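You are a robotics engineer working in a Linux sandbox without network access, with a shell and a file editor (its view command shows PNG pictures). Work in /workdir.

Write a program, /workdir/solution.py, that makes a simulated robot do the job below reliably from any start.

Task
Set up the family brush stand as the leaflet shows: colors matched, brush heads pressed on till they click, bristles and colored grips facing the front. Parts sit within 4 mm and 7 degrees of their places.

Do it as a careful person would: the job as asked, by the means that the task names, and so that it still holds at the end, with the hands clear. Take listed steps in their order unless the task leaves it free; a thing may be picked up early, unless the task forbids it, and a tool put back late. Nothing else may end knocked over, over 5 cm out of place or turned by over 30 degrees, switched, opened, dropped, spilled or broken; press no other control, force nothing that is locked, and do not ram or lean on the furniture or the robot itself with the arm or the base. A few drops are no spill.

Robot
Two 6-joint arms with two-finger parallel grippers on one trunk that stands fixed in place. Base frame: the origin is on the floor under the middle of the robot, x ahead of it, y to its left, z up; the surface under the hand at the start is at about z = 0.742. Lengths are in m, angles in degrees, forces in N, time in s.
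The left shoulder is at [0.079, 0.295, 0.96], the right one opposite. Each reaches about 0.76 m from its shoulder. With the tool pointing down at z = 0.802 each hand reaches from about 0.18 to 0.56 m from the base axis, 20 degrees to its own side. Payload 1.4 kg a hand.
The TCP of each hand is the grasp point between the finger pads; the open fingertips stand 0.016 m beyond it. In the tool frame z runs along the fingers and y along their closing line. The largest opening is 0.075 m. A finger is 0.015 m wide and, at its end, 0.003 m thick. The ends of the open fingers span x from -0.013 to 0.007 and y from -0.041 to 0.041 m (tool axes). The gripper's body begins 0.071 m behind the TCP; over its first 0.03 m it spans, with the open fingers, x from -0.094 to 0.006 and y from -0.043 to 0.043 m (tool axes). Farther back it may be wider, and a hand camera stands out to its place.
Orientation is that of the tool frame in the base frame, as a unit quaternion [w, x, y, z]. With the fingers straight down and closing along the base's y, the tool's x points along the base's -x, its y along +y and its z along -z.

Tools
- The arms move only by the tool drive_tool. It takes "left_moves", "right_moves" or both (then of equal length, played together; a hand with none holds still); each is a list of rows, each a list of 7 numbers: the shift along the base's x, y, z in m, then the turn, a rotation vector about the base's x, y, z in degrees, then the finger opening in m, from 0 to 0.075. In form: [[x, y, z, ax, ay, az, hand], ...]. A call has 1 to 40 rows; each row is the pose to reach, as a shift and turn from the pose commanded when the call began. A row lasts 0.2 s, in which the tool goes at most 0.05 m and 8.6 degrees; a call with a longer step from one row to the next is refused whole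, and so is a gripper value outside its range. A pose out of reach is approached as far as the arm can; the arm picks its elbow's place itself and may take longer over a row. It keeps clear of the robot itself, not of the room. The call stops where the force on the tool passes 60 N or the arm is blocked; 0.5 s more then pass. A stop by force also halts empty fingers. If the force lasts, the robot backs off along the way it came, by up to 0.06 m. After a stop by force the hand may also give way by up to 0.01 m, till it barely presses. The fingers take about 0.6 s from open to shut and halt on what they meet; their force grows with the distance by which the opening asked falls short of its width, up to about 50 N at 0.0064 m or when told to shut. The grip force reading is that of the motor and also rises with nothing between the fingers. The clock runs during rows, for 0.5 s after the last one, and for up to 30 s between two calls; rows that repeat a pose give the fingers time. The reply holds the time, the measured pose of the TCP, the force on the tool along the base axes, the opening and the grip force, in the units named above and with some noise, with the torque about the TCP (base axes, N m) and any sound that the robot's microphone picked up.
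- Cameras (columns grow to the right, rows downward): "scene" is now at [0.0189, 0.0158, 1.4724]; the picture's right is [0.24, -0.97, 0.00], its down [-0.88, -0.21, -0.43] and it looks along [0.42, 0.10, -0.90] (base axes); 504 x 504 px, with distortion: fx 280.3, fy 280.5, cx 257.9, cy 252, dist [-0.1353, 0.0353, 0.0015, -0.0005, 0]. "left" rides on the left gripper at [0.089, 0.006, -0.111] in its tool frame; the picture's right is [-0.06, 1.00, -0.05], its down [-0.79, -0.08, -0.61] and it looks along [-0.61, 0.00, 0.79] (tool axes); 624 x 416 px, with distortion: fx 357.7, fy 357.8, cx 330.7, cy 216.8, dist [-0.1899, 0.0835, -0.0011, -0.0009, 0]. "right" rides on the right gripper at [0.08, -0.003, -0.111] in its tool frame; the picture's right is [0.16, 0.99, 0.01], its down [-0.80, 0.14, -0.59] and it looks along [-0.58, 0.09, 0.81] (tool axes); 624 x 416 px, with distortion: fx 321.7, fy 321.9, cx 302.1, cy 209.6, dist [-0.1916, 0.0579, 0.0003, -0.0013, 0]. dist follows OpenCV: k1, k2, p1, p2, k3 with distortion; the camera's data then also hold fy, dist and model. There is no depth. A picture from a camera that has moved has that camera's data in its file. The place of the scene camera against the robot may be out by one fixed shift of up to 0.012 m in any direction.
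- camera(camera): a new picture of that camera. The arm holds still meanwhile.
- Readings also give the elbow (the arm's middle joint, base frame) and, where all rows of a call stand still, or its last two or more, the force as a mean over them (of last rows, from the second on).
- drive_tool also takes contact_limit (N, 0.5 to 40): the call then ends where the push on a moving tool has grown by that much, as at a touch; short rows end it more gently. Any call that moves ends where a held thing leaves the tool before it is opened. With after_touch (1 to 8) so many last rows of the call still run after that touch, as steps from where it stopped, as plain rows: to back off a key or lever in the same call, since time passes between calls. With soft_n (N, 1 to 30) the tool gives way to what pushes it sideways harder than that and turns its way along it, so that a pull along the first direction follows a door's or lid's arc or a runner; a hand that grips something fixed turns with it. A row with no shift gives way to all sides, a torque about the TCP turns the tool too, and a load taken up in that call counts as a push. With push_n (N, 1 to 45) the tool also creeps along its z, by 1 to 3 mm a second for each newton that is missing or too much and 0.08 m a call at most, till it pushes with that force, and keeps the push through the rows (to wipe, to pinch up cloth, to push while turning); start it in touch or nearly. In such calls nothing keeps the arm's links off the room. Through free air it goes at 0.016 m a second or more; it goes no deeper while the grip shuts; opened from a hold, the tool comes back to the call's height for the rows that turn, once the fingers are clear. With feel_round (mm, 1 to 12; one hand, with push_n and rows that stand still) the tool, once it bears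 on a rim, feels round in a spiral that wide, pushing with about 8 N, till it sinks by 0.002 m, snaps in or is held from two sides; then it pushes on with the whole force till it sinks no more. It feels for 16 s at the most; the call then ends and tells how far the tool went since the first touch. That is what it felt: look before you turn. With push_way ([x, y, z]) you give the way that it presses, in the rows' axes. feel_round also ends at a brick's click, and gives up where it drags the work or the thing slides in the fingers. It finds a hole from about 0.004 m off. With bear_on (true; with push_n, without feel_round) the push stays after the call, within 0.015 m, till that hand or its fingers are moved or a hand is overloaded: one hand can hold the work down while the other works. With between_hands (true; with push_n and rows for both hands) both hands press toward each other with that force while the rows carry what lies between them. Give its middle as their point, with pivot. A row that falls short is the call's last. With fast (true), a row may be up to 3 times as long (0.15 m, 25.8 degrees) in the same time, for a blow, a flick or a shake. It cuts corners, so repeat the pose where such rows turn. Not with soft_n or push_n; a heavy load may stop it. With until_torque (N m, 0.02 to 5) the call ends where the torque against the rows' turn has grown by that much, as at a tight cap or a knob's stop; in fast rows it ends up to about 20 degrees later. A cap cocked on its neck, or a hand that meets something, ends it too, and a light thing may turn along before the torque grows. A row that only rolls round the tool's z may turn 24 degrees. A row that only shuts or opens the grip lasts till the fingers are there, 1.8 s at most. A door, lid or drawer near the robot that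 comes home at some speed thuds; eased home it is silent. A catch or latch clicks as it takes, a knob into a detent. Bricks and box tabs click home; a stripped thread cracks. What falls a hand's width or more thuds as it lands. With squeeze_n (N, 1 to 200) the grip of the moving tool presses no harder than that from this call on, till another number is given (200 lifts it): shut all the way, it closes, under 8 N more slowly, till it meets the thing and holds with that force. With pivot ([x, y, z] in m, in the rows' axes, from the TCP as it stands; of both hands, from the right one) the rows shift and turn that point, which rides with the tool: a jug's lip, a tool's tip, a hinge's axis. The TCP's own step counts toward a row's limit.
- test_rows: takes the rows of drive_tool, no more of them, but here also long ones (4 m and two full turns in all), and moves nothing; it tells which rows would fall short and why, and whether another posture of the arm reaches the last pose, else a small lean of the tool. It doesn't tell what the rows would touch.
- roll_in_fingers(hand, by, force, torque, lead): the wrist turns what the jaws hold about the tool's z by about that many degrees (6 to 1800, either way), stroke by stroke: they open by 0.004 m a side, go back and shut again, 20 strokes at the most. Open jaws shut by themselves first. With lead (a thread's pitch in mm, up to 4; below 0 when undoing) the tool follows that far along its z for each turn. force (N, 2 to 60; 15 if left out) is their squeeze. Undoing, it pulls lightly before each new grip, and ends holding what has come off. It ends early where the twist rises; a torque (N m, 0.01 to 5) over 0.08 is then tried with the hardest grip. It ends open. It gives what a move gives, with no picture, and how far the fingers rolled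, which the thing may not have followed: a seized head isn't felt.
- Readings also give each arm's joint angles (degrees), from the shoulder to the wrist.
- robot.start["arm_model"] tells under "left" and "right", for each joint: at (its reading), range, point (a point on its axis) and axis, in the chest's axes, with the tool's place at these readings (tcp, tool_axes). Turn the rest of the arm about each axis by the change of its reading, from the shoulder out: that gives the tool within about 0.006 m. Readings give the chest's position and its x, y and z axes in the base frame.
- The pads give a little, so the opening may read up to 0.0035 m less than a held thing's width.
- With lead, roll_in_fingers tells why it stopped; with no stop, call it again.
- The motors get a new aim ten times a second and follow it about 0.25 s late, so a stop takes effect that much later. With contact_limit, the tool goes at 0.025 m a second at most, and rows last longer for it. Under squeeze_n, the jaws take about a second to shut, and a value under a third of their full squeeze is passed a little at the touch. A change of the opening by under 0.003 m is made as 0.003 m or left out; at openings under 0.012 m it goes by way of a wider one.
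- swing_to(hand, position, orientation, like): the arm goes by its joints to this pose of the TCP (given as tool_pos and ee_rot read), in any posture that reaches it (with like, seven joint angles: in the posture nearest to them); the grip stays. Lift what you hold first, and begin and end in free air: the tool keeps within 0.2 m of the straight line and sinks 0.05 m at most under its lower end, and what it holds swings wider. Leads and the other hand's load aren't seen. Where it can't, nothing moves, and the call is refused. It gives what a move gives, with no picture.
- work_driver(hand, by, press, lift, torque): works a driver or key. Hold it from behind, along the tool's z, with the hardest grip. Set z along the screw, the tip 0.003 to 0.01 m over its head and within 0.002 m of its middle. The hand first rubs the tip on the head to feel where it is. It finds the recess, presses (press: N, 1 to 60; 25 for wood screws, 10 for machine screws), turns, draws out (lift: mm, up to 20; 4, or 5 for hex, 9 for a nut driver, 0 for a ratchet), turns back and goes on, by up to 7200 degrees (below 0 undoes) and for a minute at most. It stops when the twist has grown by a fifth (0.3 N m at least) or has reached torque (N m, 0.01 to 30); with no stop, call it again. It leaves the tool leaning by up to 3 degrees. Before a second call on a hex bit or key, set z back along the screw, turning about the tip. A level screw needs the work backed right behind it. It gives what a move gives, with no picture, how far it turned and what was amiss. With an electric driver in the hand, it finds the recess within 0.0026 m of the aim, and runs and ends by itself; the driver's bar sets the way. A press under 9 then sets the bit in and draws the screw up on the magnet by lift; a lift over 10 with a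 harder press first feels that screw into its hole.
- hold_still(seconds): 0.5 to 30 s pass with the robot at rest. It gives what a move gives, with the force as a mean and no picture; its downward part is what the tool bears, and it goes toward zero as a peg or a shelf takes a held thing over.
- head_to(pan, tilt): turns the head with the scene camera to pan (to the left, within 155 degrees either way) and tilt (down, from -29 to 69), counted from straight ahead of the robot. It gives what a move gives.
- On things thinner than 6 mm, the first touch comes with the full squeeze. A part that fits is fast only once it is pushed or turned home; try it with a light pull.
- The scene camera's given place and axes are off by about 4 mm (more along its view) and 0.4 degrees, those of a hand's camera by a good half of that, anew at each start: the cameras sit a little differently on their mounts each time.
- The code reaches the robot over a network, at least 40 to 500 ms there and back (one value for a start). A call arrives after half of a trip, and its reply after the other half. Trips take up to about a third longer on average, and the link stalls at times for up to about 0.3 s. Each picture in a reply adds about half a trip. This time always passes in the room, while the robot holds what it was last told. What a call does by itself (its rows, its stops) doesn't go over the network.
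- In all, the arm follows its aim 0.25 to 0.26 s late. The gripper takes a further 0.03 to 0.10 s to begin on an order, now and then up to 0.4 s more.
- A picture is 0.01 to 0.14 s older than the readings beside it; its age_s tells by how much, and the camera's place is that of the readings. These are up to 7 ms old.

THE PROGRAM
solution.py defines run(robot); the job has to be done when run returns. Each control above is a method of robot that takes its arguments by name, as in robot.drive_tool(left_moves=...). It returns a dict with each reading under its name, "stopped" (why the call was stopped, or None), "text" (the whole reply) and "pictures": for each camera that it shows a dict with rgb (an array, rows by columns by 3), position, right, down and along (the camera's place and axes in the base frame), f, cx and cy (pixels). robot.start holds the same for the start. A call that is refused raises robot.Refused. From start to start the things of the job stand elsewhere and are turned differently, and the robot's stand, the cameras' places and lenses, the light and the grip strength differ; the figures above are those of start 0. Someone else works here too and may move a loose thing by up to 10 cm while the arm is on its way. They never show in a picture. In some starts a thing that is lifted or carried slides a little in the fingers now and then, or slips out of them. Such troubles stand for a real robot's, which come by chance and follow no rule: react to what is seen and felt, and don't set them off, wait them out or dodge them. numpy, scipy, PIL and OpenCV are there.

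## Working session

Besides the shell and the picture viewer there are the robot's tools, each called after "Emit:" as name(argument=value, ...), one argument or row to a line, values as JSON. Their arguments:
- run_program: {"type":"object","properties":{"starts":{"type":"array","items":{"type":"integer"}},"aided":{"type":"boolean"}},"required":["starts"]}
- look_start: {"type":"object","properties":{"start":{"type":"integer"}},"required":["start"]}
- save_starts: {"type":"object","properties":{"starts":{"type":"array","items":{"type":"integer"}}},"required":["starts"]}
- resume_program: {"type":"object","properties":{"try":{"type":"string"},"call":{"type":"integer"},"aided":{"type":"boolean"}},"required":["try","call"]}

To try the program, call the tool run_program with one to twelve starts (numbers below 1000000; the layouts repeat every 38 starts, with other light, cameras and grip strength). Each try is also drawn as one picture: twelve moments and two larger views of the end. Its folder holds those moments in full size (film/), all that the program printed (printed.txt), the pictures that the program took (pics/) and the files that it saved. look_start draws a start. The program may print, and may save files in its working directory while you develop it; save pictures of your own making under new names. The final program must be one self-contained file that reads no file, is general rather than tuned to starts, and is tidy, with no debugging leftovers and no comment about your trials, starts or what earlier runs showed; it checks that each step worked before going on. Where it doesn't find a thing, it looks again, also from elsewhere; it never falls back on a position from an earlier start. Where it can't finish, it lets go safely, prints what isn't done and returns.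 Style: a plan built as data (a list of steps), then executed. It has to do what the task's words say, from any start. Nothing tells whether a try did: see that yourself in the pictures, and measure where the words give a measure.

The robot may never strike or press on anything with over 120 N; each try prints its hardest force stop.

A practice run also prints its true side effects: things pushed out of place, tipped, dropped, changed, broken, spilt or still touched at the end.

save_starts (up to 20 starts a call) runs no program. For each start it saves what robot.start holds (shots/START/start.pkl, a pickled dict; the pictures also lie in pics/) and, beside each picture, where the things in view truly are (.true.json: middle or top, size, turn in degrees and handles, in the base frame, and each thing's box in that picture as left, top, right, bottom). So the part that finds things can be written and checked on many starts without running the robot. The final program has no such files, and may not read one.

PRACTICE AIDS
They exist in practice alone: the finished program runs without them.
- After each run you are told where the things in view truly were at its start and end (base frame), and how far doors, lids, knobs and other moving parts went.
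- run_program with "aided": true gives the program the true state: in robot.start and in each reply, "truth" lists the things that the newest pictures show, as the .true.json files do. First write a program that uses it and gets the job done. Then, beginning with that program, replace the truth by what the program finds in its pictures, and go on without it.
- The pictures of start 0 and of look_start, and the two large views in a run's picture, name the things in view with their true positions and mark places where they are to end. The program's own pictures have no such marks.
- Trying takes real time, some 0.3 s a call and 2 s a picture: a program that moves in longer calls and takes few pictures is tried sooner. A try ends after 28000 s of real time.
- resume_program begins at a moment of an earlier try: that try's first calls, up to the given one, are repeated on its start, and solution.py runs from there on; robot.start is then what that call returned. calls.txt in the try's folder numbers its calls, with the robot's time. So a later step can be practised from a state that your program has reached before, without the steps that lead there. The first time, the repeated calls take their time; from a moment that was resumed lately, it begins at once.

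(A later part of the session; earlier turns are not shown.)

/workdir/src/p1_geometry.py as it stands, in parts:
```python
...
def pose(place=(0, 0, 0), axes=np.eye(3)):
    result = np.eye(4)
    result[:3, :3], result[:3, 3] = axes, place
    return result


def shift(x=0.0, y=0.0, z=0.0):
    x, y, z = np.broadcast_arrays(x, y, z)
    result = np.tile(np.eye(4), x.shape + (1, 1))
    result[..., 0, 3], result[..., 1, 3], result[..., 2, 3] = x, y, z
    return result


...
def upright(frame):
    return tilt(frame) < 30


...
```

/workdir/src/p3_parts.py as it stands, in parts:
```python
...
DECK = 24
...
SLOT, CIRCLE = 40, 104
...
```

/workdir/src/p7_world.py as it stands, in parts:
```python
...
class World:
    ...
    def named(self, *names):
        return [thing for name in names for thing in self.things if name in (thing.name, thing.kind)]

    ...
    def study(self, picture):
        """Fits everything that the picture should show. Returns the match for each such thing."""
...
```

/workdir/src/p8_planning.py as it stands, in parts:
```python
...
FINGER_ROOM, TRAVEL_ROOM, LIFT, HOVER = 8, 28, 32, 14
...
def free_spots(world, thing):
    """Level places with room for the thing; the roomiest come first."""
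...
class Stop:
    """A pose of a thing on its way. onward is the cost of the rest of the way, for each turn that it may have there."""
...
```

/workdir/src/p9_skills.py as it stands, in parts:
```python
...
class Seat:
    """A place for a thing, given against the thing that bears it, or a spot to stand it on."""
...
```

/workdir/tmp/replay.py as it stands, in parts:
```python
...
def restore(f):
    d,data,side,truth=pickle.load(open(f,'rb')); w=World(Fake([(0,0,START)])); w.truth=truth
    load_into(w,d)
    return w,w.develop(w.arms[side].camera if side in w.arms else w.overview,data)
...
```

```bash
cd /workdir && ls tmp/*.py; cat tmp/lib.py tmp/replay.py tmp/t5.py; cat src/p2_shapes.py src/p3_parts.py
```

```text
tmp/base.py
tmp/crop.py
tmp/det.py
tmp/dev.py
tmp/e.py
tmp/e1.py
tmp/e10.py
tmp/e11.py
tmp/e2.py
tmp/e3.py
tmp/e4.py
tmp/e5.py
tmp/e6.py
tmp/e7.py
tmp/e8.py
tmp/e9.py
tmp/ed.py
tmp/feas.py
tmp/fing.py
tmp/fitshape.py
tmp/full.py
tmp/kin0.py
tmp/lib.py
tmp/mont.py
tmp/ov.py
tmp/plot.py
tmp/replay.py
tmp/resid.py
tmp/resid2.py
tmp/shapes0.py
tmp/t1.py
tmp/t10.py
tmp/t11.py
tmp/t12.py
tmp/t13.py
tmp/t14.py
tmp/t15.py
tmp/t2.py
tmp/t3.py
tmp/t4.py
tmp/t5.py
tmp/t6.py
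tmp/t7.py
tmp/t8.py
tmp/t9.py
tmp/truth.py
tmp/vis0.py
tmp/vis1.py
tmp/z1.py
tmp/z2.py
tmp/z3.py
tmp/zoom.py
import glob
for f in sorted(glob.glob('/workdir/src/p*.py'))+['/workdir/tmp/dev.py']: exec(compile(open(f).read(),f,'exec'))
exec(open('/workdir/tmp/lib.py').read())
class Fake:
    def __init__(s,L): s.start=L[0][2]
def replay(f,init=True):
    L=pickle.load(open(f,'rb')); w=World(Fake(L)); T={}
    for _,_,o in L:
        for t in o.get('truth',[]):
            if 'size' in t: T.setdefault((t['name'],)+(tuple(np.round(np.array(t['centre'][:2])*100)) if t['name']=='brush head' else ()),t)
    w.truth=list(T.values())
    if init: from_truth(w,w.truth)
    for n,(name,kw,o) in enumerate(L):
        if name=='drive_tool':
            a=w.arms['left' if 'left_moves' in kw else 'right']; q=a.q; a.listen(o)
            if norm(a.q-q)>2: a.command=a.q+DRAG*np.sign(a.q-q)
        if name=='camera':
            c=kw['camera']; cam=w.overview if c=='scene' else w.arms[c].camera
            yield n,w,w.develop(cam,o['pictures'][c])
START=pickle.load(open('/workdir/shots/0/start.pkl','rb'))
def restore(f):
    d,data,side,truth=pickle.load(open(f,'rb')); w=World(Fake([(0,0,START)])); w.truth=truth
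    load_into(w,d)
    return w,w.develop(w.arms[side].camera if side in w.arms else w.overview,data)
if __name__=='__main__':
    for f in sys.argv[1:]:
        for n,w,p in replay(f'/workdir/runs/{f}/calls.pkl'):
            ms=w.study(p); overlay(w,p,ms,f'/workdir/runs/{f}/r{n:03d}')
            if len(sys.argv)==2: print(n,p.camera.name,f'F{p.fm.quality:.2f},{p.fm.surprise:.0f}' if hasattr(p,'fm') else '',brief(ms))
        for t in w.things: print(t.name,difference(t.pose(),true_pose(t.true)),end='; ')
        print([w.state.x[a.camera.slots] for a in w.arms.values()])
from replay import *
def show(w,t,goal):
    t0=time.time()
    try:
        g,e,s=plan_carry(w,t,goal); T=t.pose()@g.tool
        print(t.name,g.arm.side,'p',round(np.arccos(-g.tool[2,2])/RAD),'z',round(g.tool[2,3]),'q',fmt(g.arm.solve(T)),'->',fmt(g.arm.solve((goal if s is None else s)@e@g.tool)),None if s is None else (fmt(s[:3,3]),round(tilt(s))),f'{time.time()-t0:.1f}s')
    except Trouble as e: print(e,f'{time.time()-t0:.1f}s')
for f,c in (('024_start26/s268','green'),('024_start2/s423','blue'),('024_start2/s320','green')):
    w,p=restore(f'/workdir/runs/{f}.pkl'); w.study(p)
    show(w,w.named(c+' ring')[0],Seat(w.named(c+' handle')[0],shift(z=SHOULDER)).pose())
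for n in (243,245,247):
    w,p=restore(f'/workdir/runs/024_start0/s{n}.pkl'); w.study(p); t=w.named('pink handle')[0]; t0=time.time(); t.known=False
    m=w.find(p,t,t.place(),300); print(n,time.time()-t0,m and (m.merit,m.share,t.middle(),tilt(t.pose()),heading(t.pose()[:3,2])),[(x['centre'],x['tilt']) for x in w.truth if 'pink tooth' in x['name']])
    if m: show(w,t,Seat(w.named('stand')[0],shift(-112,0,24)).pose()); cv2.imwrite('a.png',overlay(w,p,{t:m},S=2))

# ---------------------------------------------------------------- shapes

class Solid:
    """A closed profile of (radius, height) points, swept round a point or a rectangle (core).

    creases are the corners of the profile that show as lines; hidden ones never show.
    """
    CELL = 0.25

    def __init__(self, profile, colour=None, core=(0, 0), at=np.eye(4), creases=(), hidden=()):
        self.profile, self.core = np.array(profile, float), np.array(core, float)
        self.colour, self.at, self.creases, self.hidden = colour, at, creases, hidden
        self.low = np.r_[-self.core - self.profile[:, 0].max(), self.profile[:, 1].min()]
        self.high = np.r_[-self.low[:2], self.profile[:, 1].max()]
        cells = (self.profile - [0, self.low[2]]) / self.CELL + [0, 1]
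        self.section = np.zeros(cells.max(0).astype(int)[::-1] + 3, np.uint8)
        cv2.fillPoly(self.section, [np.round(cells * 16).astype(np.int32)], 1, shift=4)
        self.normals = unit((np.roll(self.profile, -1, 0) - self.profile)[:, ::-1] * [1, -1])

    def around(self, radius, step):
        """Points on the core, and the outward directions from them, all the way round."""
        count = int(np.clip(2 * np.pi * radius / step, 12, 200))
        angles = (np.arange(count) + 0.5) * 2 * np.pi / count
        ways = [np.c_[np.cos(angles), np.sin(angles)]]
        feet = [np.sign(ways[0]) * self.core]
        for axis in np.nonzero(self.core)[0]:
            count = int(np.clip(2 * self.core[axis] / step, 2, 80))
            for sign in (1, -1):
                way = np.tile(np.eye(2)[1 - axis] * sign, (count, 1))
                along = np.outer((np.arange(count) + 0.5) / count * 2 - 1, np.eye(2)[axis])
                feet.append((way + along) * self.core)
                ways.append(way)
        return np.vstack(feet), np.vstack(ways)

    def contour(self, eye, step):
        """Rows of point, tangent, outward normal and is-silhouette, as seen from eye."""
        eye, rows = carry(inverse(self.at), eye), []
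        for i, (radius, height) in enumerate(self.profile):
            before, after = self.normals[i - 1], self.normals[i]
            if i not in self.hidden and radius > 0:
                feet, ways = self.around(radius, step)
                ones = np.ones(len(feet))
                points = np.c_[feet + radius * ways, height * ones]
                faces = [np.c_[ways * n[0], n[1] * ones] for n in (before, after)]
                seen = [(n * (eye - points)).sum(1) > 0 for n in faces]
                edge = (seen[0] != seen[1]) & (before[0] * after[1] > before[1] * after[0])
                keep = edge | (seen[0] & seen[1] & (i in self.creases))
                rows.append(np.c_[points, -ways[:, 1], ways[:, 0], 0 * ones, unit(faces[0] + faces[1]), edge][keep])
            if after[0] > 0.2 and not {i, i + 1} <= set(self.hidden):
                rows += self.flanks(i, eye, step)
        rows = np.vstack(rows)
        axes = self.at[:3, :3].T
        return np.c_[carry(self.at, rows[:, :3]), rows[:, 3:6] @ axes, rows[:, 6:9] @ axes, rows[:, 9]]

    def flanks(self, i, eye, step):
        """The silhouette along one side of the profile."""
        start, span = self.profile[i], self.profile[(i + 1) % len(self.profile)] - self.profile[i]
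        outward, upward = self.normals[i]
        count, rows = int(norm(span) / step + 0.6), []
        for corner in ((1, 1), (1, -1), (-1, 1), (-1, -1)) if self.core.any() else ((0, 0),):
            foot = self.core * corner
            cosine = (start[0] - (eye[2] - start[1]) * upward / outward) / norm(eye[:2] - foot)
            for sign in (1, -1) if abs(cosine) < 1 and count else ():
                angle = heading(eye[:2] - foot) * RAD + sign * np.arccos(cosine)
                way = np.array([np.cos(angle), np.sin(angle)])
                if (way * corner >= 0).all():
                    along = start + np.outer((np.arange(count) + 0.5) / count, span)
                    rest = np.r_[unit(np.r_[span[0] * way, span[1]]), outward * way, upward, 1]
                    rows.append(np.c_[foot + np.outer(along[:, 0], way), along[:, 1], np.tile(rest, (count, 1))])
        return rows

    def distance(self, points, wall=0):
        """How far the points are from the solid's envelope, or from an outer wall that thick; below zero inside."""
        points = carry(inverse(self.at), points)
        beyond = np.abs(points[..., :2]) - self.core
        aside = norm(np.maximum(beyond, 0)) + np.minimum(beyond.max(-1), 0) - self.profile[:, 0].max()
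        aside = np.abs(aside + wall / 2) - wall / 2 if wall else aside
        above = np.maximum(points[..., 2] - self.high[2], self.low[2] - points[..., 2])
        return np.hypot(np.maximum(aside, 0), np.maximum(above, 0)) + np.minimum(np.maximum(aside, above), 0)

    def hides(self, points, eye):
        """Which of the points this solid hides from eye."""
        back = inverse(self.at)
        points, eye = carry(back, points), carry(back, eye)
        ways = eye - points + 1e-9
        a, b = (self.low - points) / ways, (self.high - points) / ways
        enter, leave = np.maximum(np.minimum(a, b).max(1), 0), np.minimum(np.maximum(a, b).min(1), 1)
        result = leave > enter
        if result.any():
            along = enter[result, None] + (leave - enter)[result, None] * np.linspace(0.01, 0.99, 40)
            probes = points[result, None] + ways[result, None] * along[..., None]
            radii = norm(np.maximum(np.abs(probes[..., :2]) - self.core, 0)) / self.CELL
            heights = (probes[..., 2] - self.low[2]) / self.CELL + 1
            result[result] = self.section[np.round(heights).astype(int), np.minimum(
                np.round(radii).astype(int), self.section.shape[1] - 1)].any(1)
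        return result


class Border:
    """A line on a thing, with its colour on the inner side. It shows where the surface faces the eye."""

    def __init__(self, points, outward, colour, faces=None):
        points = np.array(points, float)
        self.lengths = np.r_[0, np.cumsum(norm(np.diff(points, axis=0)))]
        self.rows = np.c_[points, unit(np.gradient(points, self.lengths, axis=0)), outward + 0 * points,
                          np.ones(len(points)), (outward if faces is None else faces) + 0 * points]
        self.colour, self.least = colour, -1 if faces is None else 0.12

    def contour(self, eye, step):
        count = int(self.lengths[-1] / step) + 1
        along = (np.arange(count) + 0.5) / count * self.lengths[-1]
        rows = np.array([np.interp(along, self.lengths, column) for column in self.rows.T]).T
        return rows[(unit((eye - rows[:, :3]) * [1, 1, 0.5]) * rows[:, 10:]).sum(1) > self.least, :10]


def on_round(angles, radii, heights):
    """Points on a round thing, at angles that are counted from its front."""
    angles, radii, heights = np.broadcast_arrays(np.multiply(angles, RAD), radii, heights)
    return np.stack([radii * np.sin(angles), -radii * np.cos(angles), heights], -1)


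def rod(*side, **more):
    """A full solid from the (radius, height) points up its side."""
    return Solid([(0, side[0][1]), *side, (0, side[-1][1])], **more)


# ---------------------------------------------------------------- the parts

COLOURS = ('pink', 'blue', 'green')
DECK = 24
SOCKETS = dict(zip(COLOURS, (-112, -60, -8)))
SLOT, CIRCLE = 40, 104
TRAY_FLOOR, TRAY_RIM = 4, 2.6
HANDLE_SIDE = [(14.1, 0), (14.1, 103), (13.3, 120), (12.6, 128), (9.5, 138)]
SHOULDER, COLLAR, SHAFT_TIP = 138, 146, 168
GRIP_ANGLE, GRIP_HEIGHTS, BAND = 61, [38, 48, 58, 68, 78, 88, 112], 21.5
ROUND = np.arange(0, 360, 4)
SYMMETRY = {'stand': 360, 'leaflet': 360, 'tray': 180, 'floss': 180, 'head': 360, 'handle': 360}
SAUCER_FLOOR = 3.7
HOLDER = Solid([(13, -2), (17.6, -2), (17.6, 13), (13, 13)])
BRUSH = shift(z=67) @ turn(0, 90)


def shape(kind, colour):
    """The solids of a thing. Its origin is the middle of its foot, and its front faces -y."""
    if kind == 'stand':
        return [Solid([(14.7, 0), (18.3, 0), (18.3, 18), (16.7, 18), (14.7, 15)], c, at=shift(x, 0, DECK),
                      creases=(0, 1), hidden=(3, 4)) for c, x in SOCKETS.items()] + [
            rod((0.2, 0), (0.2, 11.8), colour='grey', core=(12.3, 25.3), at=shift(SLOT, 0, DECK)),
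            Solid([(28.6, 0), (32.1, 0), (32.1, 4.7), (30, 4.7), (28.6, 3.2)], at=shift(CIRCLE, 0, DECK)),
            rod((0.1, 0), (4.6, 1.9), (6.5, 6.4), (6.5, 19), (5, 22.5), (1.5, DECK), colour='white',
                core=(138.5, 38.5))]
    if kind == 'tray':
        return [Solid([(0, 0), (11, 0), (11, 7.3), (8.4, 7.3), (8.4, TRAY_FLOOR), (0, TRAY_FLOOR)], 'teal',
                      core=(89, 99))]
    if kind == 'leaflet':
        return [rod((0.5, -3), (0.5, 0), colour='white', core=(209.5, 148), at=turn(0, 63) @ shift(y=148.5))]
    if kind == 'handle':
        arc = np.linspace(-GRIP_ANGLE, GRIP_ANGLE, 15)
        return [rod(*HANDLE_SIDE, colour='white+' + colour, creases=(5,)),
                rod((4.4, SHOULDER), (4.4, COLLAR), hidden=(1,)),
                rod((1.8, COLLAR), (1.8, 165.5), (0.75, SHAFT_TIP), hidden=(1,)),
                Border(on_round(arc, 13.4, 118), UP, colour, on_round(arc, 1, 0))] + [
            Border(on_round(side * GRIP_ANGLE, [14.1, 14.1, 13.5], [32, 103, 116]),
                   on_round(side * (GRIP_ANGLE + 90), 1, 0), colour, on_round(side * GRIP_ANGLE, 1, 0))
            for side in (-1, 1)]
    if kind == 'head':
        return [rod((7, 0), (7, 24), (3.65, 36), (3, 67), colour='white'),
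                rod((5, -2.7), (6.5, -0.7), (6.5, 3.2), colour='white', at=BRUSH),
                rod((6, 3.2), (6, 10), at=BRUSH, hidden=(1,))]
    if kind == 'ring':
        return [Solid([(4.8, 0), (9, 0), (9, 8.2), (5.6, 8.2)], colour, creases=(2, 3), hidden=(0,))]
    if kind == 'saucer':
        return [Solid([(0, 0), (27.7, 0), (27.9, 14), (26.35, 14), (24, 3), (0, 3)], 'grey', creases=(2, 3))]
    if kind == 'cup':
        return [Solid([(0, 0), (22.3, 0), (27.6, 79.6), (25.4, 79.6), (20, 3), (0, 3)], 'yellow')]
    return [rod((0.3, 0), (2.7, 2.4), (2.7, 43.6), (0.3, 46), colour='orange', core=(6.3, 19.3))]


def lying(thing):
    """The pose of a part that has fallen over, against the point under its middle."""
    height, lean = {'floss': (9, 90), 'cup': (25, 86), 'head': (7, 90)}.get(thing.kind, (thing.radius, 90))
    return shift(z=height) @ turn(1, lean) @ shift(z=-thing.height / 2)


def fittings(kind):
    """The collars or pegs on the tray that brings the handles or heads."""
    places = [shift(x, 65, TRAY_FLOOR) for x in (-60, 0, 60)]
    if kind == 'handle':
        return [Solid([(14.8, 0), (17.6, 0), (17.6, 12), (14.8, 12)], at=at) for at in places]
    return [rod(*side, at=at) for at in places for side in (((6, 0), (6, 4)), ((1.8, 4), (1.8, 20)))]


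# One finger in the tool frame, for a shut gripper: rows of z, back x and thickness. Its front is flat.
FINGER = np.array([(15, -4.2, 2.8), (-11.6, -28.3, 7.6), (-49, -62, 22), (-69, -70, 23)])
FINGER_FRONT = 6.9


def finger_edges(gap):
    """The edges of both fingers that the hand's camera sees against the background."""
    outer = [(FINGER_FRONT, 2.83, 15), (FINGER_FRONT, 7.62, -11.6), (7.6, 17.4, -37.6)]
    inner = [(-4.2, -0.3, 15), (-28.3, 0.6, -11.6)]
    tip = [(FINGER_FRONT, 0.5, 15), (FINGER_FRONT, 2.2, 15)]
    return [Border((np.array(points) + [0, gap / 2, 0]) * [1, side, 1], np.multiply(outward, [1, side, 1]), 'dark')
            for points, outward in ((outer, (0, 1, 0)), (inner, (0, -1, 0)), (tip, UP)) for side in (1, -1)]
```

```bash
cd /workdir && cat src/p7_world.py
```

```text
# ---------------------------------------------------------------- the world

RANKS = ('stand', 'tray', 'leaflet', 'cup', 'handle', 'floss', 'ring', 'head', 'saucer')
SCENERY = ('tray', 'leaflet')
DRIFT = [0.04, 0.04, 0, 0, 0, 0.02]
CREEP = [0.06, 0.06, 0.06, 0.08, 0.08, 0.08]
STIRRED = np.array([3, 3, 0.1, 0.1, 0.1, 4])
SLID = np.array([3, 0.2, 3, 0.5, 5, 0.5])
ROCKED = np.array([0.5, 0.5, 0.1, 0.3, 0.3, 4])
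MOVED_BY = 130
# How well a thing has to match to count as found, and to be followed from picture to picture.
FIND_MERIT = dict(zip(RANKS, (1.45, 1.15, 1.6, 1.7, 1.5, 1.75, 1.95, 1.65, 1.45)))
FOLLOW_MERIT = 1.15


class World:
    """The robot and what it knows of the things on the table."""

    def __init__(self, robot):
        self.robot, self.state = robot, Filter()
        self.arms = {side: Arm(robot, self.state, side) for side in SIDES}
        self.overview = Camera(self.state, 'scene', robot.start['pictures']['scene'])
        self.table_slot = self.state.add([8], 742)
        self.things, self.fingers = [], Thing(self.state, 'fingers')
        self.fingers.put(np.eye(4), np.zeros(6))

    def add(self, kind, colour=None):
        self.things.append(Thing(self.state, kind, colour))
        return self.things[-1]

    def named(self, *names):
        return [thing for name in names for thing in self.things if name in (thing.name, thing.kind)]

    def located(self):
        return sorted((t for t in self.things if t.located()), key=lambda t: (t.in_hand(), RANKS.index(t.kind)))

    def table(self):
        return self.state.x[self.table_slot[0]]

    def unknown_height(self, points):
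        """How high the things whose places are not known may stand at these points."""
        heights = 0
        for thing in self.things:
            if not thing.located() and thing.kind not in SCENERY:
                near = thing.base is None or norm(points[..., :2] - thing.place()[:2]) < thing.radius + MOVED_BY
                foot = thing.place()[2] - self.table() if thing.seated() else TRAY_FLOOR
                heights = np.maximum(heights, near * (foot + thing.height))
        return heights

    def furnish(self, tray, kind):
        """Gives a tray its collars or pegs, on the side where the things of that kind stand."""
        if np.median([carry(inverse(tray.pose()), thing.place())[1] for thing in self.named(kind)]) < 0:
            tray.base = tray.base @ turn(2, 180)
        tray.set_shape(fittings(kind) + shape('tray', None))

    def rest(self, thing):
        """Tells the filter that the thing stands square on what is under it, if it seems to.

        A head may stand a little higher, on the foot of a peg.
        """
        frame, spread = thing.pose(), 2 if thing.kind == 'head' else 0
        height = self.table() + spread + (self.support(frame[:3, 3]) if thing.radius < 50 else 0)
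        errors = difference(shift(*frame[:2, 3], height) @ turn(2, yaw(frame)), frame)[2:5]
        if abs(errors[0]) < 2.5 + spread and tilt(frame) < 3:
            rows = thing.rows()[2:5] - self.state.pick(self.table_slot, np.eye(3)[:, :1])
            self.state.tell(rows, errors, [0.1 + spread, 0.1, 0.1] if thing.radius < 50 else [0.05, 0.02, 0.02])

    def shoot(self, camera):
        return self.develop(camera, self.robot.camera(camera=camera.name)['pictures'][camera.name])

    def develop(self, camera, data):
        """Prepares a picture. The first ones of the empty fingers tell how the camera sits on its hand."""
        picture, arm = camera.receive(data), camera.arm
        if arm and not arm.held and arm.gap > 18 and camera.finger_views < 4:
            fingers = self.fingers
            fingers.solids, fingers.holder = finger_edges(arm.gap), arm
            view, rows = camera.view(fingers)
            match = Match(picture, fingers.solids, view, self.state.covariance(rows), [], 1.6)
            if match.good:
                self.absorb(picture, fingers, match)
                camera.finger_views += 1
        if arm:
            camera.block_fingers(picture)
        return picture

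    def screens(self, camera, thing, frame):
        """The solids that may hide the thing from the camera if it is at frame."""
        back, result = inverse(camera.pose()), []
        sight = carry(back @ frame, [0, 0, thing.height / 2])
        for other in self.located():
            view = back @ other.pose()
            middle = carry(view, [0, 0, other.height / 2])
            aside = norm(middle - sight * np.clip(middle @ sight / (sight @ sight), 0, 1))
            if other is not thing and other.kind != 'leaflet' and aside < sum(
                    np.hypot(t.radius, t.height / 2) for t in (thing, other)):
                result += [(solid, view) for solid in other.bodies]
        if thing.kind == 'handle' and not thing.holder and upright(frame):
            result.append((HOLDER, back @ frame))
        return result

    def match(self, picture, thing):
        view, rows = picture.camera.view(thing)
        solids = thing.solids if thing.doubt() < 12 else thing.bodies
        screens = self.screens(picture.camera, thing, thing.pose())
        least = FIND_MERIT[thing.kind] - 0.3
        return Match(picture, solids, view, self.state.covariance(rows), screens, (min(least, FOLLOW_MERIT), least))

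    def match_widely(self, picture, thing, match, anchored):
        """Tries whether the thing, or the hand with the camera, has moved more than expected."""
        state, arm, before = self.state, picture.camera.arm, self.state.P.copy()
        if thing.in_hand():
            thing.loosen(SLID)
        else:
            thing.loosen(ROCKED if thing.seated() else STIRRED * ([1, 1, 0, 0, 0, 0.3] if thing.radius > 50 else 1))
            if arm and not anchored:
                state.loosen(arm.slack, 3 * SLACK)
        wider = self.match(picture, thing)
        if wider.good and wider.merit > match.merit + (0.25 if match.surprise < 30 else -0.05):
            return wider
        state.P = before
        return match

    def absorb(self, picture, thing, match):
        """Tells the filter of a match. A tray's outline is vague, and a head's says little about its turn."""
        state, start = self.state, match.start
        trust = np.eye(6) * (0.03 if thing.kind == 'tray' and picture.camera.arm else 1)
        if thing.kind == 'head':
            axis = np.r_[0, 0, 0, 12 * start[:3, 2]]
            trust = np.linalg.inv(np.eye(6) + match.information @ np.outer(axis, axis))
        x, P = state.x.copy(), state.P
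        for _ in range(2):
            view, rows = picture.camera.view(thing)
            curved = difference(view, start) - rows @ (state.x - x)
            state.x, state.P = x, P
            state.update(rows, trust @ match.information, trust @ (match.pull - match.information @ curved))

    def take_in(self, picture, thing, match):
        """Absorbs a match and reads the marks that tell which way the thing faces."""
        self.absorb(picture, thing, match)
        reader = {'handle': self.read_grip, 'head': self.read_tufts, 'floss': self.read_label}.get(thing.kind)
        if reader:
            reader(picture, thing, match)

    def study(self, picture):
        """Fits everything that the picture should show. Returns the match for each such thing."""
        matches, anchored = {}, False
        for thing in self.located():
            middle = carry(inverse(picture.camera.pose()), thing.middle())
            if thing.kind == 'leaflet' or middle[2] < 0.3 * norm(middle) or picture.camera.arm and norm(middle) > 520:
                continue
            thing.loosen(CREEP if thing.in_hand() else DRIFT)
            match = self.match(picture, thing)
            if match.count < 14:
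                continue
            if (match.quality < 0.7 or not match.good) and match.share > 0.3:
                match = self.match_widely(picture, thing, match, anchored)
            if match.good:
                self.take_in(picture, thing, match)
                anchored |= thing.kind != 'tray' and match.count > 100
            if picture.camera.arm and match.share > 0.5 and match.count > 30:
                thing.seen, thing.missed = thing.seen + match.good, 0 if match.good else thing.missed + 1
            matches[thing] = match
        return matches

    def coat(self, picture, handle, view, colour, heights):
        """How much of the colour the handle shows at each angle, and how much of it is in sight there."""
        points = on_round(ROUND[:, None], 14.1, np.array(heights))
        eye = inverse(view)[:3, 3]
        pixels = picture.project(carry(view, points))
        shown = picture.shows(pixels) & ((unit((eye - points)[..., :2]) * unit(points[..., :2])).sum(-1) > 0.35)
        for solid, frame in self.screens(picture.camera, handle, picture.camera.pose() @ view):
            back = inverse(frame)
            shown[shown] = ~solid.hides(carry(back @ view, points[shown]), back[:3, 3])
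        return (sample(picture.paint(colour), pixels) * shown).mean(1), shown.mean(1)

    def colour_of(self, picture, thing, view):
        """The colour of the ring or handle that is seen there, if it is clear."""
        if thing.kind == 'ring':
            pixels = picture.project(carry(view, on_round(ROUND[::8], 7.3, thing.height)))
            amounts = [sample(picture.paint(colour), pixels).sum() for colour in COLOURS]
        else:
            amounts = [max(self.coat(picture, thing, view, colour, heights)[0].sum()
                           for heights in ([BAND - 2], [BAND], [BAND + 2], GRIP_HEIGHTS)) for colour in COLOURS]
        first, second = np.sort(amounts)[:0:-1]
        return COLOURS[np.argmax(amounts)] if first > 3 + 2 * second else None

    def read_grip(self, picture, handle, match):
        """Turns the handle's frame to where its coloured grip is, or must be since it is nowhere else."""
        paint, shown = self.coat(picture, handle, match.view, handle.colour, GRIP_HEIGHTS)
        handle.votes += paint - 0.4 * shown - 0.3 * shown * handle.votes
        fits = (np.abs(wrap(ROUND[:, None] - ROUND)) < GRIP_ANGLE) @ handle.votes
        likely = ROUND[fits > fits.max() - 0.6]
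        if handle.doubt() > 7 or fits[np.abs(wrap(ROUND)) < 10].max() < fits.max() - 3:
            likely = wrap(likely - ROUND[fits.argmax()])
            steps = fits.argmax() + round(likely.mean() / ROUND[1])
            handle.votes = np.roll(handle.votes, -steps)
            handle.face(steps * ROUND[1], 5 + likely.std())
        elif paint.sum() > 8 and norm(match.view[:3, 3]) < 330:
            handle.readings += 1

    def read_bristles(self, picture, head):
        """Tries all the ways that a head may face, and keeps the one that fits best."""
        view, rows = picture.camera.view(head)
        covariance = self.state.covariance(rows) + both(view) @ np.diag(np.square([1, 1, 1, 0, 0, 15])) @ both(view).T
        screens = self.screens(picture.camera, head, head.pose())
        match = max((Match(picture, head.solids, view @ turn(2, angle), covariance, screens, FOLLOW_MERIT)
                     for angle in range(0, 360, 30)), key=lambda match: (match.good, match.merit))
        if match.good:
            head.face(yaw(inverse(view) @ match.view), 6)
            head.loosen([0.5, 0.5, 0.5, 0, 0, 0])
            head.readings, match = 0, self.match(picture, head)
        if match.good:
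            self.take_in(picture, head, match)

    def read_tufts(self, picture, head, match):
        """Measures a head's turn by the stripes that its tufts make when they are seen from above."""
        view, angle = picture.camera.view(head)[0], 0
        eye = inverse(view)[:3, 3] - BRUSH[:3, 3]
        if norm(eye) > 230 or eye[2] < 0.55 * norm(eye) or match.share < 0.6:
            return
        slopes = [cv2.Scharr(picture.smooth, -1, *order) for order in ((1, 0), (0, 1))]
        side = on_round(*grid(ROUND, [5.6], np.linspace(4.6, 8.6, 9)))
        for _ in range(2):
            frame = view @ turn(2, angle) @ BRUSH
            points = carry(frame, side[(unit(inverse(frame)[:3, 3] - side) * unit(side * [1, 1, 0])).sum(1) > 0.45])
            pixels, angles = picture.project(points), angle + np.arange(-25, 25, 0.25)
            gradients = np.stack([sample(slope, pixels) for slope in slopes], -1)
            ways = unit(picture.project(points + (view @ turn(2, angles))[:, None, :3, 1]) - pixels)
            misfits = (np.einsum('anj,ncj->anc', ways, gradients) ** 2).sum((1, 2))
            angle = angles[misfits.argmin()]
        if picture.shows(pixels).all() and misfits.min() < 0.045 * (gradients ** 2).sum() and abs(angle) < 25:
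            if head.readings and abs(angle) < 5:
                self.state.tell(head.turn_row(), [angle], [1.2])
                head.readings += 1
            else:
                head.face(angle, 1.5)
                head.readings = 1

    def read_label(self, picture, floss, match):
        """Turns the frame of a floss box that may have tumbled, so that the lettering is at its top."""
        facing = unit(inverse(match.view)[:3, 3])[0]
        if not floss.holder and abs(facing) > 0.4 and match.share > 0.95:
            word = np.c_[(*grid([9 * np.sign(facing)], np.arange(-14, 15), np.arange(30, 36)),)]
            turns = shift(z=floss.height / 2) @ turn(0, [0, 90, 180, 270]) @ shift(z=-floss.height / 2)
            paleness = -sample(picture.hsv[1].copy(), picture.project(carry(match.view @ turns, word))).mean(1)
            if paleness.max() > paleness[0] + 0.03:
                floss.base = floss.base @ turns[paleness.argmax()]
                floss.loosen([2, 2, 2, 1, 1, 1])

    def support(self, places):
        """How high over the table the surface is at a place, or at each of many."""
        heights = np.zeros(np.shape(places)[:-1])
        for thing in self.located():
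            if thing.kind in ('stand', 'tray'):
                over = thing.bodies[-1].distance(carry(inverse(thing.pose()), places) * [1, 1, 0] + 3 * UP) < 0
                heights = np.maximum(heights, over * (DECK if thing.kind == 'stand' else TRAY_FLOOR))
        return heights

    def guesses(self, picture, thing, centre, radius, fallen):
        """The poses of the upright or fallen thing near centre that fit the picture best, and how coarse they are."""
        eye, centre = picture.camera.pose(), np.r_[centre[:2], self.table()]
        pixel, size = norm(centre - eye[:3, 3]) / picture.focal[0], thing.radius + fallen * thing.height / 12
        blur = 1 if size < 6 * pixel else 2 if size < 20 * pixel else 4
        step, tile = 1.3 * blur * pixel, 0.2 * pixel * picture.focal[0]
        if fallen:
            posture, size, period = lying(thing), max(thing.radius, thing.height / 2), 360
        else:
            posture, period = np.eye(4), 0 if thing.kind in ('handle', 'head') else SYMMETRY.get(thing.kind, 0)
        angles = np.linspace(-90, period - 90, int(period * RAD * size / step / 1.5) + 1, endpoint=False)
        if thing.kind == 'leaflet':
            angles = np.arange(-130, -49, 5)
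        cells = np.arange(-tile / 2, tile / 2, step)
        moves = np.c_[(*grid(cells, cells, [0]),)]
        tiles, found = np.arange(-(radius // tile) - 1, radius // tile + 2) * tile, []
        for place in centre + np.c_[(*grid(tiles, tiles, [0]),)]:
            spot = carry(inverse(eye) @ pose(place) @ posture, thing.height / 2 * UP)
            if (norm(place - centre) > radius + tile / 2 or spot[2] < 60 or picture.camera.arm and norm(spot) > 500
                    or (np.abs(picture.project(spot) - picture.size / 2) > picture.size / 2 + 20).any()):
                continue
            levels = self.support(place + moves) * (thing.radius < 50)
            for angle in angles:
                frame = pose(place) @ turn(2, angle) @ posture
                view, shifts = inverse(eye) @ frame, moves + np.outer(levels, UP)
                outline = Outline(picture, thing.bodies, view, cropped=False)
                scores = outline.scores(view, np.c_[shifts @ eye[:3, :3], 0 * shifts], blur, 60)
                for _ in range(2):
                    best = shifts[scores.argmax()]
                    found.append((scores.max(), pose(best) @ frame))
                    scores[norm(shifts - best) < 15] = -1
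        found = [frame for _, frame in sorted(found, key=lambda item: -item[0])[:150] if self.has_room(thing, frame)]
        rise, lean = (10, 7) if fallen else (0.5, 0.2) if thing.base is None or thing.radius > 50 else (2, 3)
        return found[:6], [step, step, rise, lean, lean, 0.5 * period / len(angles)]

    def has_room(self, thing, frame):
        for other in self.located():
            spot = carry(inverse(other.pose()), frame[:3, 3])
            if other.kind == 'leaflet' and spot[1] > 0 and abs(spot[0]) < 330:
                return False
            alike = other.kind == thing.kind or not {thing.kind, other.kind} & {'stand', *SCENERY}
            if other is not thing and alike and abs(spot[2]) < 20 and norm(spot) < 8 + 0.55 * (thing.radius + other.radius):
                return False
        return True

    def belongs_to_stand(self, eye, thing, match):
        """Whether the match is in line with one of the stand's sockets, which resemble some of the parts."""
        beyond = carry(eye, 3 * carry(match.view, match.outline.rows[:, :3]))
        for stand in self.located():
            if stand.kind == 'stand' and thing.kind not in SCENERY:
                back = inverse(stand.pose())
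                hidden = [solid.hides(carry(back, beyond), carry(back, eye[:3, 3])) for solid in stand.bodies]
                return np.any(hidden, 0).mean() > 0.5 and match.quality < 0.8
        return False

    def candidates(self, picture, thing, centre, radius, fallen):
        """Matches the thing at each of the best guesses."""
        frames, sigmas = self.guesses(picture, thing, centre, radius, fallen)
        eye = picture.camera.pose()
        for frame in frames:
            screens, view = self.screens(picture.camera, thing, frame), inverse(eye) @ frame
            axis = np.r_[0, 0, 0, view[:3, 2]] * (30 if thing.kind == 'head' else 0)
            covariance = both(eye).T @ np.diag(np.square(sigmas)) @ both(eye) + np.outer(axis, axis)
            for angle in range(0, 360, 90 if thing.kind == 'head' else 360):
                yield Match(picture, thing.bodies, view @ turn(2, angle), covariance, screens, FIND_MERIT[thing.kind])

    def find(self, picture, thing, centre, radius):
        """Looks for a thing whose place is not known. A part that has got lost may also have fallen over."""
        eye, matches = picture.camera.pose(), list(self.candidates(picture, thing, centre, radius, False))
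        if thing.base is not None and thing.height > 0.6 * thing.radius and thing.kind not in SCENERY:
            matches += self.candidates(picture, thing, centre, radius, True)
        for match in sorted(matches, key=lambda match: -match.merit - 0.15 * upright(eye @ match.view)):
            if (match.good and match.share > 0.55 and self.has_room(thing, eye @ match.view)
                    and not self.belongs_to_stand(eye, thing, match)
                    and (not thing.colour or self.colour_of(picture, thing, match.view) == thing.colour)):
                thing.put(eye @ match.view, [25, 25, 12, 10, 10, 10])
                thing.seen = int(bool(picture.camera.arm))
                self.rest(thing)
                self.take_in(picture, thing, match)
                return match
        return None
```

```bash
cd /workdir/tmp && cat > t7.py <<'E'
from replay import *
import glob
w,p=restore(sorted(glob.glob('/workdir/runs/025_start0/s*.pkl'))[-1]); w.study(p)
t=w.named('saucer')[0]; goal=Seat(w.named('stand')[0],shift(CIRCLE,0,DECK)).pose()
print(t.pose(),upright(t.pose()))
for fr,l in ((t.pose(),LIFT),(goal,19)):
    s=Stop(w,t,fr,l); print({(k[0].side,k[1]):(g.costs.min(),np.isfinite(g.costs).sum()) for k,g in s.grasps.items()})
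print(free_spots(w,t))
E
python3 t7.py; diff ../src_v2/p8_planning.py ../src/p8_planning.py | head -150; cat t2.py | head -50
```

```text
[[   0.01    1.     -0.    326.03]
 [  -1.      0.01   -0.   -183.93]
 [  -0.      0.      1.    750.75]
 [   0.      0.      0.      1.  ]] True
{('left', False): (np.float64(inf), np.int64(0)), ('right', False): (np.float64(inf), np.int64(0))}
{('left', False): (np.float64(1.2215481613692252), np.int64(202)), ('right', False): (np.float64(1.1948544473415854), np.int64(221))}
[array([290.  ,  25.  , 746.74]), array([290.  , 100.  , 746.74]), array([290.  , 175.  , 746.74]), array([350.  , -20.  , 746.74]), array([350.  ,  55.  , 746.74]), array([350.  , 130.  , 746.74]), array([350.  , 205.  , 746.74]), array([ 335.  , -125.  ,  750.74]), array([ 335.  , -200.  ,  750.74])]
8,9c8,9
<     heights are those of the fingertips over the thing's foot. widths maps the hand's azimuth
<     against the thing to the thing's width; a round thing has one width for all azimuths.
---
>     heights maps those of the fingertips over the thing's foot to a cost. widths maps the hand's
>     azimuth against the thing to the thing's width; a round thing has one width for all azimuths.
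18,24c18,24
< HOLDS = {'floss': Hold([24], {0: 44, 90: 18, 180: 44, 270: 18}, squeeze=15, depth=12, play=0.8),
<          'saucer': Hold([6], 56, squeeze=12, depth=5, play=0.5),
<          'cup': Hold([56], 55, squeeze=10, depth=12, play=2, bite=3),
<          'handle': Hold([55, 72, 88], 28, squeeze=30, depth=18, play=0.5, bite=6),
<          'ring': Hold([0.8], 18, squeeze=10, depth=30, play=0.4, leans=(0, 5, 10, 15)),
<          'head': Hold([6], 14, squeeze=25, depth=22, play=0.2)}
< PITCHES = np.arange(0, 81, 5)
---
> HOLDS = {'floss': Hold({24: 0, 33: 2}, {0: 44, 90: 18, 180: 44, 270: 18}, squeeze=15, depth=12, play=0.8),
>          'saucer': Hold({6: 0}, 56, squeeze=12, depth=5, play=0.5),
>          'cup': Hold({56: 0}, 55, squeeze=10, depth=12, play=2, bite=3),
>          'handle': Hold({55: 0, 72: 0, 88: 0}, 28, squeeze=30, depth=18, play=0.5, bite=6),
>          'ring': Hold({0.8: 0}, 18, squeeze=10, depth=30, play=0.4, leans=(0, 5, 10, 15)),
>          'head': Hold({6: 0, 14: 3}, 14, squeeze=25, depth=22, play=0.2)}
> PITCHES = np.arange(0, 91, 5)
42,43c42,43
< def thing_balls(thing):
<     """Balls that cover a held thing."""
---
> def thing_balls(thing, frame):
>     """Balls that cover a thing at that pose."""
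48c48
<     return np.c_[carry(thing.local(), points), np.tile([radius, 0], (len(points), 1))]
---
>     return np.c_[carry(frame, points), np.tile([radius, 0], (len(points), 1))]
54c54
<     With over, only what stands higher than that counts.
---
>     With over, only what stands higher than that counts, and the rims of the trays.
62,64c62
<             upright = tilt(frame) < 20
<             near = (norm(points[..., :2] - frame[:2, 3]) < 1.42 * thing.radius + 70) & (
<                 points[..., 2] < frame[2, 3] + thing.height + 70) | (not upright)
---
>             near = norm(points - thing.middle()) < np.hypot(1.42 * thing.radius, thing.height / 2) + 70
66,67c64,67
<             room[near] = np.min([room[near]] + [solid.distance(inside) for solid in thing.bodies if not (
<                 over and upright and carry(frame @ solid.at, solid.high)[2] < over)], 0)
---
>             for solid in thing.bodies:
>                 low = over and upright(frame) and carry(frame @ solid.at, solid.high)[2] < over
>                 if not low or thing.kind == 'tray':
>                     room[near] = np.minimum(room[near], solid.distance(inside, TRAY_RIM if low else 0))
85c85
<     balls = np.vstack([hand_balls(arm)] + ([thing_balls(arm.held)] if arm.held else []))
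---
>     balls = np.vstack([hand_balls(arm)] + ([thing_balls(arm.held, arm.held.local())] if arm.held else []))
122c122,123
<     The arrays run over azimuth (against the thing), pitch and height.
---
>     The arrays run over azimuth (against the thing), pitch and height. With reverse, the hand
>     comes from the thing's foot.
125c126
<     def __init__(self, world, arm, thing, frame, lift):
---
>     def __init__(self, world, arm, thing, frame, lift, reverse=False):
127,128c128,129
<         self.arm, self.frame, self.azimuths = arm, frame, np.array(list(hold.widths))
<         azimuth, pitch, height = np.meshgrid(self.azimuths, PITCHES, hold.heights, indexing='ij')
---
>         self.arm, self.azimuths = arm, np.array(list(hold.widths))
>         azimuth, pitch, height = np.meshgrid(self.azimuths, PITCHES, list(hold.heights), indexing='ij')
130,131c131,133
<         tip = shift(-np.interp(pitch, [0, 45], [1.4, 6.4]), 0, -FINGER[0, 0])
<         self.grasps = turn(2, azimuth) @ shift(hold.bite * np.sin(pitch * RAD), 0, height) @ aim(0, pitch) @ tip
---
>         self.grasps = (turn(2, azimuth) @ shift(hold.bite * np.sin(pitch * RAD), 0, height + 8 * reverse)
>                        @ turn(0, 180 * reverse) @ aim(0, pitch)
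>                        @ shift(-np.interp(pitch, [0, 45], [1.4, 6.4]), 0, -FINGER[0, 0]))
138c140,141
<         self.costs, chosen = np.full(pitch.shape, np.inf), margin > 1.5
---
>         self.costs = np.full(pitch.shape, np.inf)
>         chosen = (margin > 1.5) & (np.abs(tools[..., 2, 1]) < 0.3) & (tools[..., 2, 2] < 0.05)
141a145
>             floor = frame[2, 3] if upright(frame) else world.table() + world.support(frame[:3, 3])
143c147,148
<                           + [clearance(world, tools[chosen], balls[tips], gaps, thing, frame[2, 3] + 5.5)], 0)
---
>                           + [clearance(world, tools[chosen], balls[tips], gaps - less, thing, floor + 5.5) + less / 8
>                              for less in (0, FINGER_ROOM, 2 * FINGER_ROOM)], 0)
148,149c153,155
<             self.costs[chosen] = np.where(room > 2.5, 60 / np.clip(room, 1, 16) ** 1.5 + 6 / margin[chosen]
<                                           + ((q[:, 4] - 90) / 50) ** 2 + (q[:, 5] / 90) ** 2
---
>             stretch = np.maximum(65 - np.min(angles, 0)[chosen, 2], 0)
>             self.costs[chosen] = np.where(room > 0.5, 60 / np.clip(room, 0.5, 16) ** 1.5 + 6 / margin[chosen]
>                                           + (stretch / 15) ** 2 + ((q[:, 4] - 90) / 50) ** 2 + (q[:, 5] / 90) ** 2
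150a157
>             self.costs += list(hold.heights.values())
168c175
<         self.here, self.there, self.turns = here, there, here.azimuths
---
>         self.here, self.turns = here, here.azimuths
188a196,203
> def inland(world, points):
>     """How far each point lies inside the area that the trays and the stand span, where the table is sure to be."""
>     corners = [carry(thing.pose(), thing.bodies[-1].high * np.c_[(*grid([1, -1], [1, -1], [0]),)])[:, :2]
>                for thing in world.located() if thing.kind in ('tray', 'stand')]
>     hull = cv2.convexHull(np.vstack(corners).astype(np.float32))
>     return np.array([cv2.pointPolygonTest(hull, (x, y), True) for x, y, _ in points])
> 
> 
190,203c205,214
<     """Level places with room for the thing, among the trays and the stand; the roomiest come first."""
<     others = [other for other in world.located() if other is not thing]
<     corners = np.vstack([carry(other.pose(), other.bodies[-1].high * np.c_[(*grid([1, -1], [1, -1], [0]),)])
<                          for other in others if other.kind in ('tray', 'stand')])[:, :2]
<     hull, spots = cv2.convexHull(corners.astype(np.float32)), []
<     for x, y in zip(*grid(*map(np.arange, corners.min(0), corners.max(0), (15, 15)))):
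<         if cv2.pointPolygonTest(hull, (x, y), True) > thing.radius:
<             around = [x, y, world.table()] + on_round(np.arange(0, 360, 60), thing.radius + 20, 0)
<             levels = {world.support(point) for point in around}
<             if levels in ({0}, {TRAY_FLOOR}):
<                 spot = np.array([x, y, world.table() + levels.pop()])
<                 room = min(solid.distance(carry(inverse(other.pose()), spot + 10 * UP)) for other in others
<                            for solid in other.bodies[:-1 if other.kind == 'tray' else None])
<                 spots += [(room, spot)] * int(room > thing.radius + 20)
---
>     """Level places with room for the thing; the roomiest come first."""
>     others, spots = [other for other in world.located() if other is not thing], []
>     places = np.c_[(*grid(np.arange(200, 650, 15), np.arange(-500, 500, 15), [world.table()]),)]
>     for place in places[inland(world, places) > thing.radius + 10]:
>         levels = world.support(place + on_round(np.arange(0, 360, 60), thing.radius + 20, 0))
>         if not np.ptp(levels) and levels[0] < DECK:
>             spot = place + levels[0] * UP
>             room = min(solid.distance(carry(inverse(other.pose()), spot + 10 * UP)) for other in others
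>                        for solid in other.bodies[:-1 if other.kind == 'tray' else None])
>             spots += [(room, spot)] * int(room > thing.radius + 20)
206c217
<         if all(norm(spot - other) > 55 for other in apart):
---
>         if all(norm(spot - other) > 65 for other in apart):
210a222,256
> def standing_poses(world, thing):
>     return [pose(place) @ turn(2, angle) for place in free_spots(world, thing)
>             for angle in range(0, 180, 20 if thing.kind == 'floss' else 180)]
> 
> 
> def lying_poses(world, thing):
>     """Free poses to lay a fallen thing down in, so that it can be taken from another side."""
>     poses, balls = [], thing_balls(thing, np.eye(4))
>     for place in [] if upright(thing.pose()) else free_spots(world, thing):
from replay import *
ims=[]
for n in (21,23,25,27,29,31):
    w,p=restore(f'/workdir/runs/024_start13/s{n:03d}.pkl'); w.study(p)
    t=w.named('blue ring')[0]; x=[x for x in w.truth if x['name']=='blue ring']
    if not x: continue
    c=true_pose(x[0])[:3,3]+[5,-2,4]; w.find(p,t,c,220); eye=p.camera.pose()
    print(n,[(round(norm((eye@m.view)[:3,3]-c)),round(m.quality,2),round(m.score,2),round(m.share,2),m.count) for m in w.tried])
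    u=p.project(carry(inverse(eye),c)); ims.append(cv2.resize(cv2.getRectSubPix(p.rgb[...,::-1].astype(np.uint8),(60,60),tuple(map(float,u)))[::-1,::-1],(240,240),interpolation=2))
cv2.imwrite('a.png',np.hstack(ims))
```

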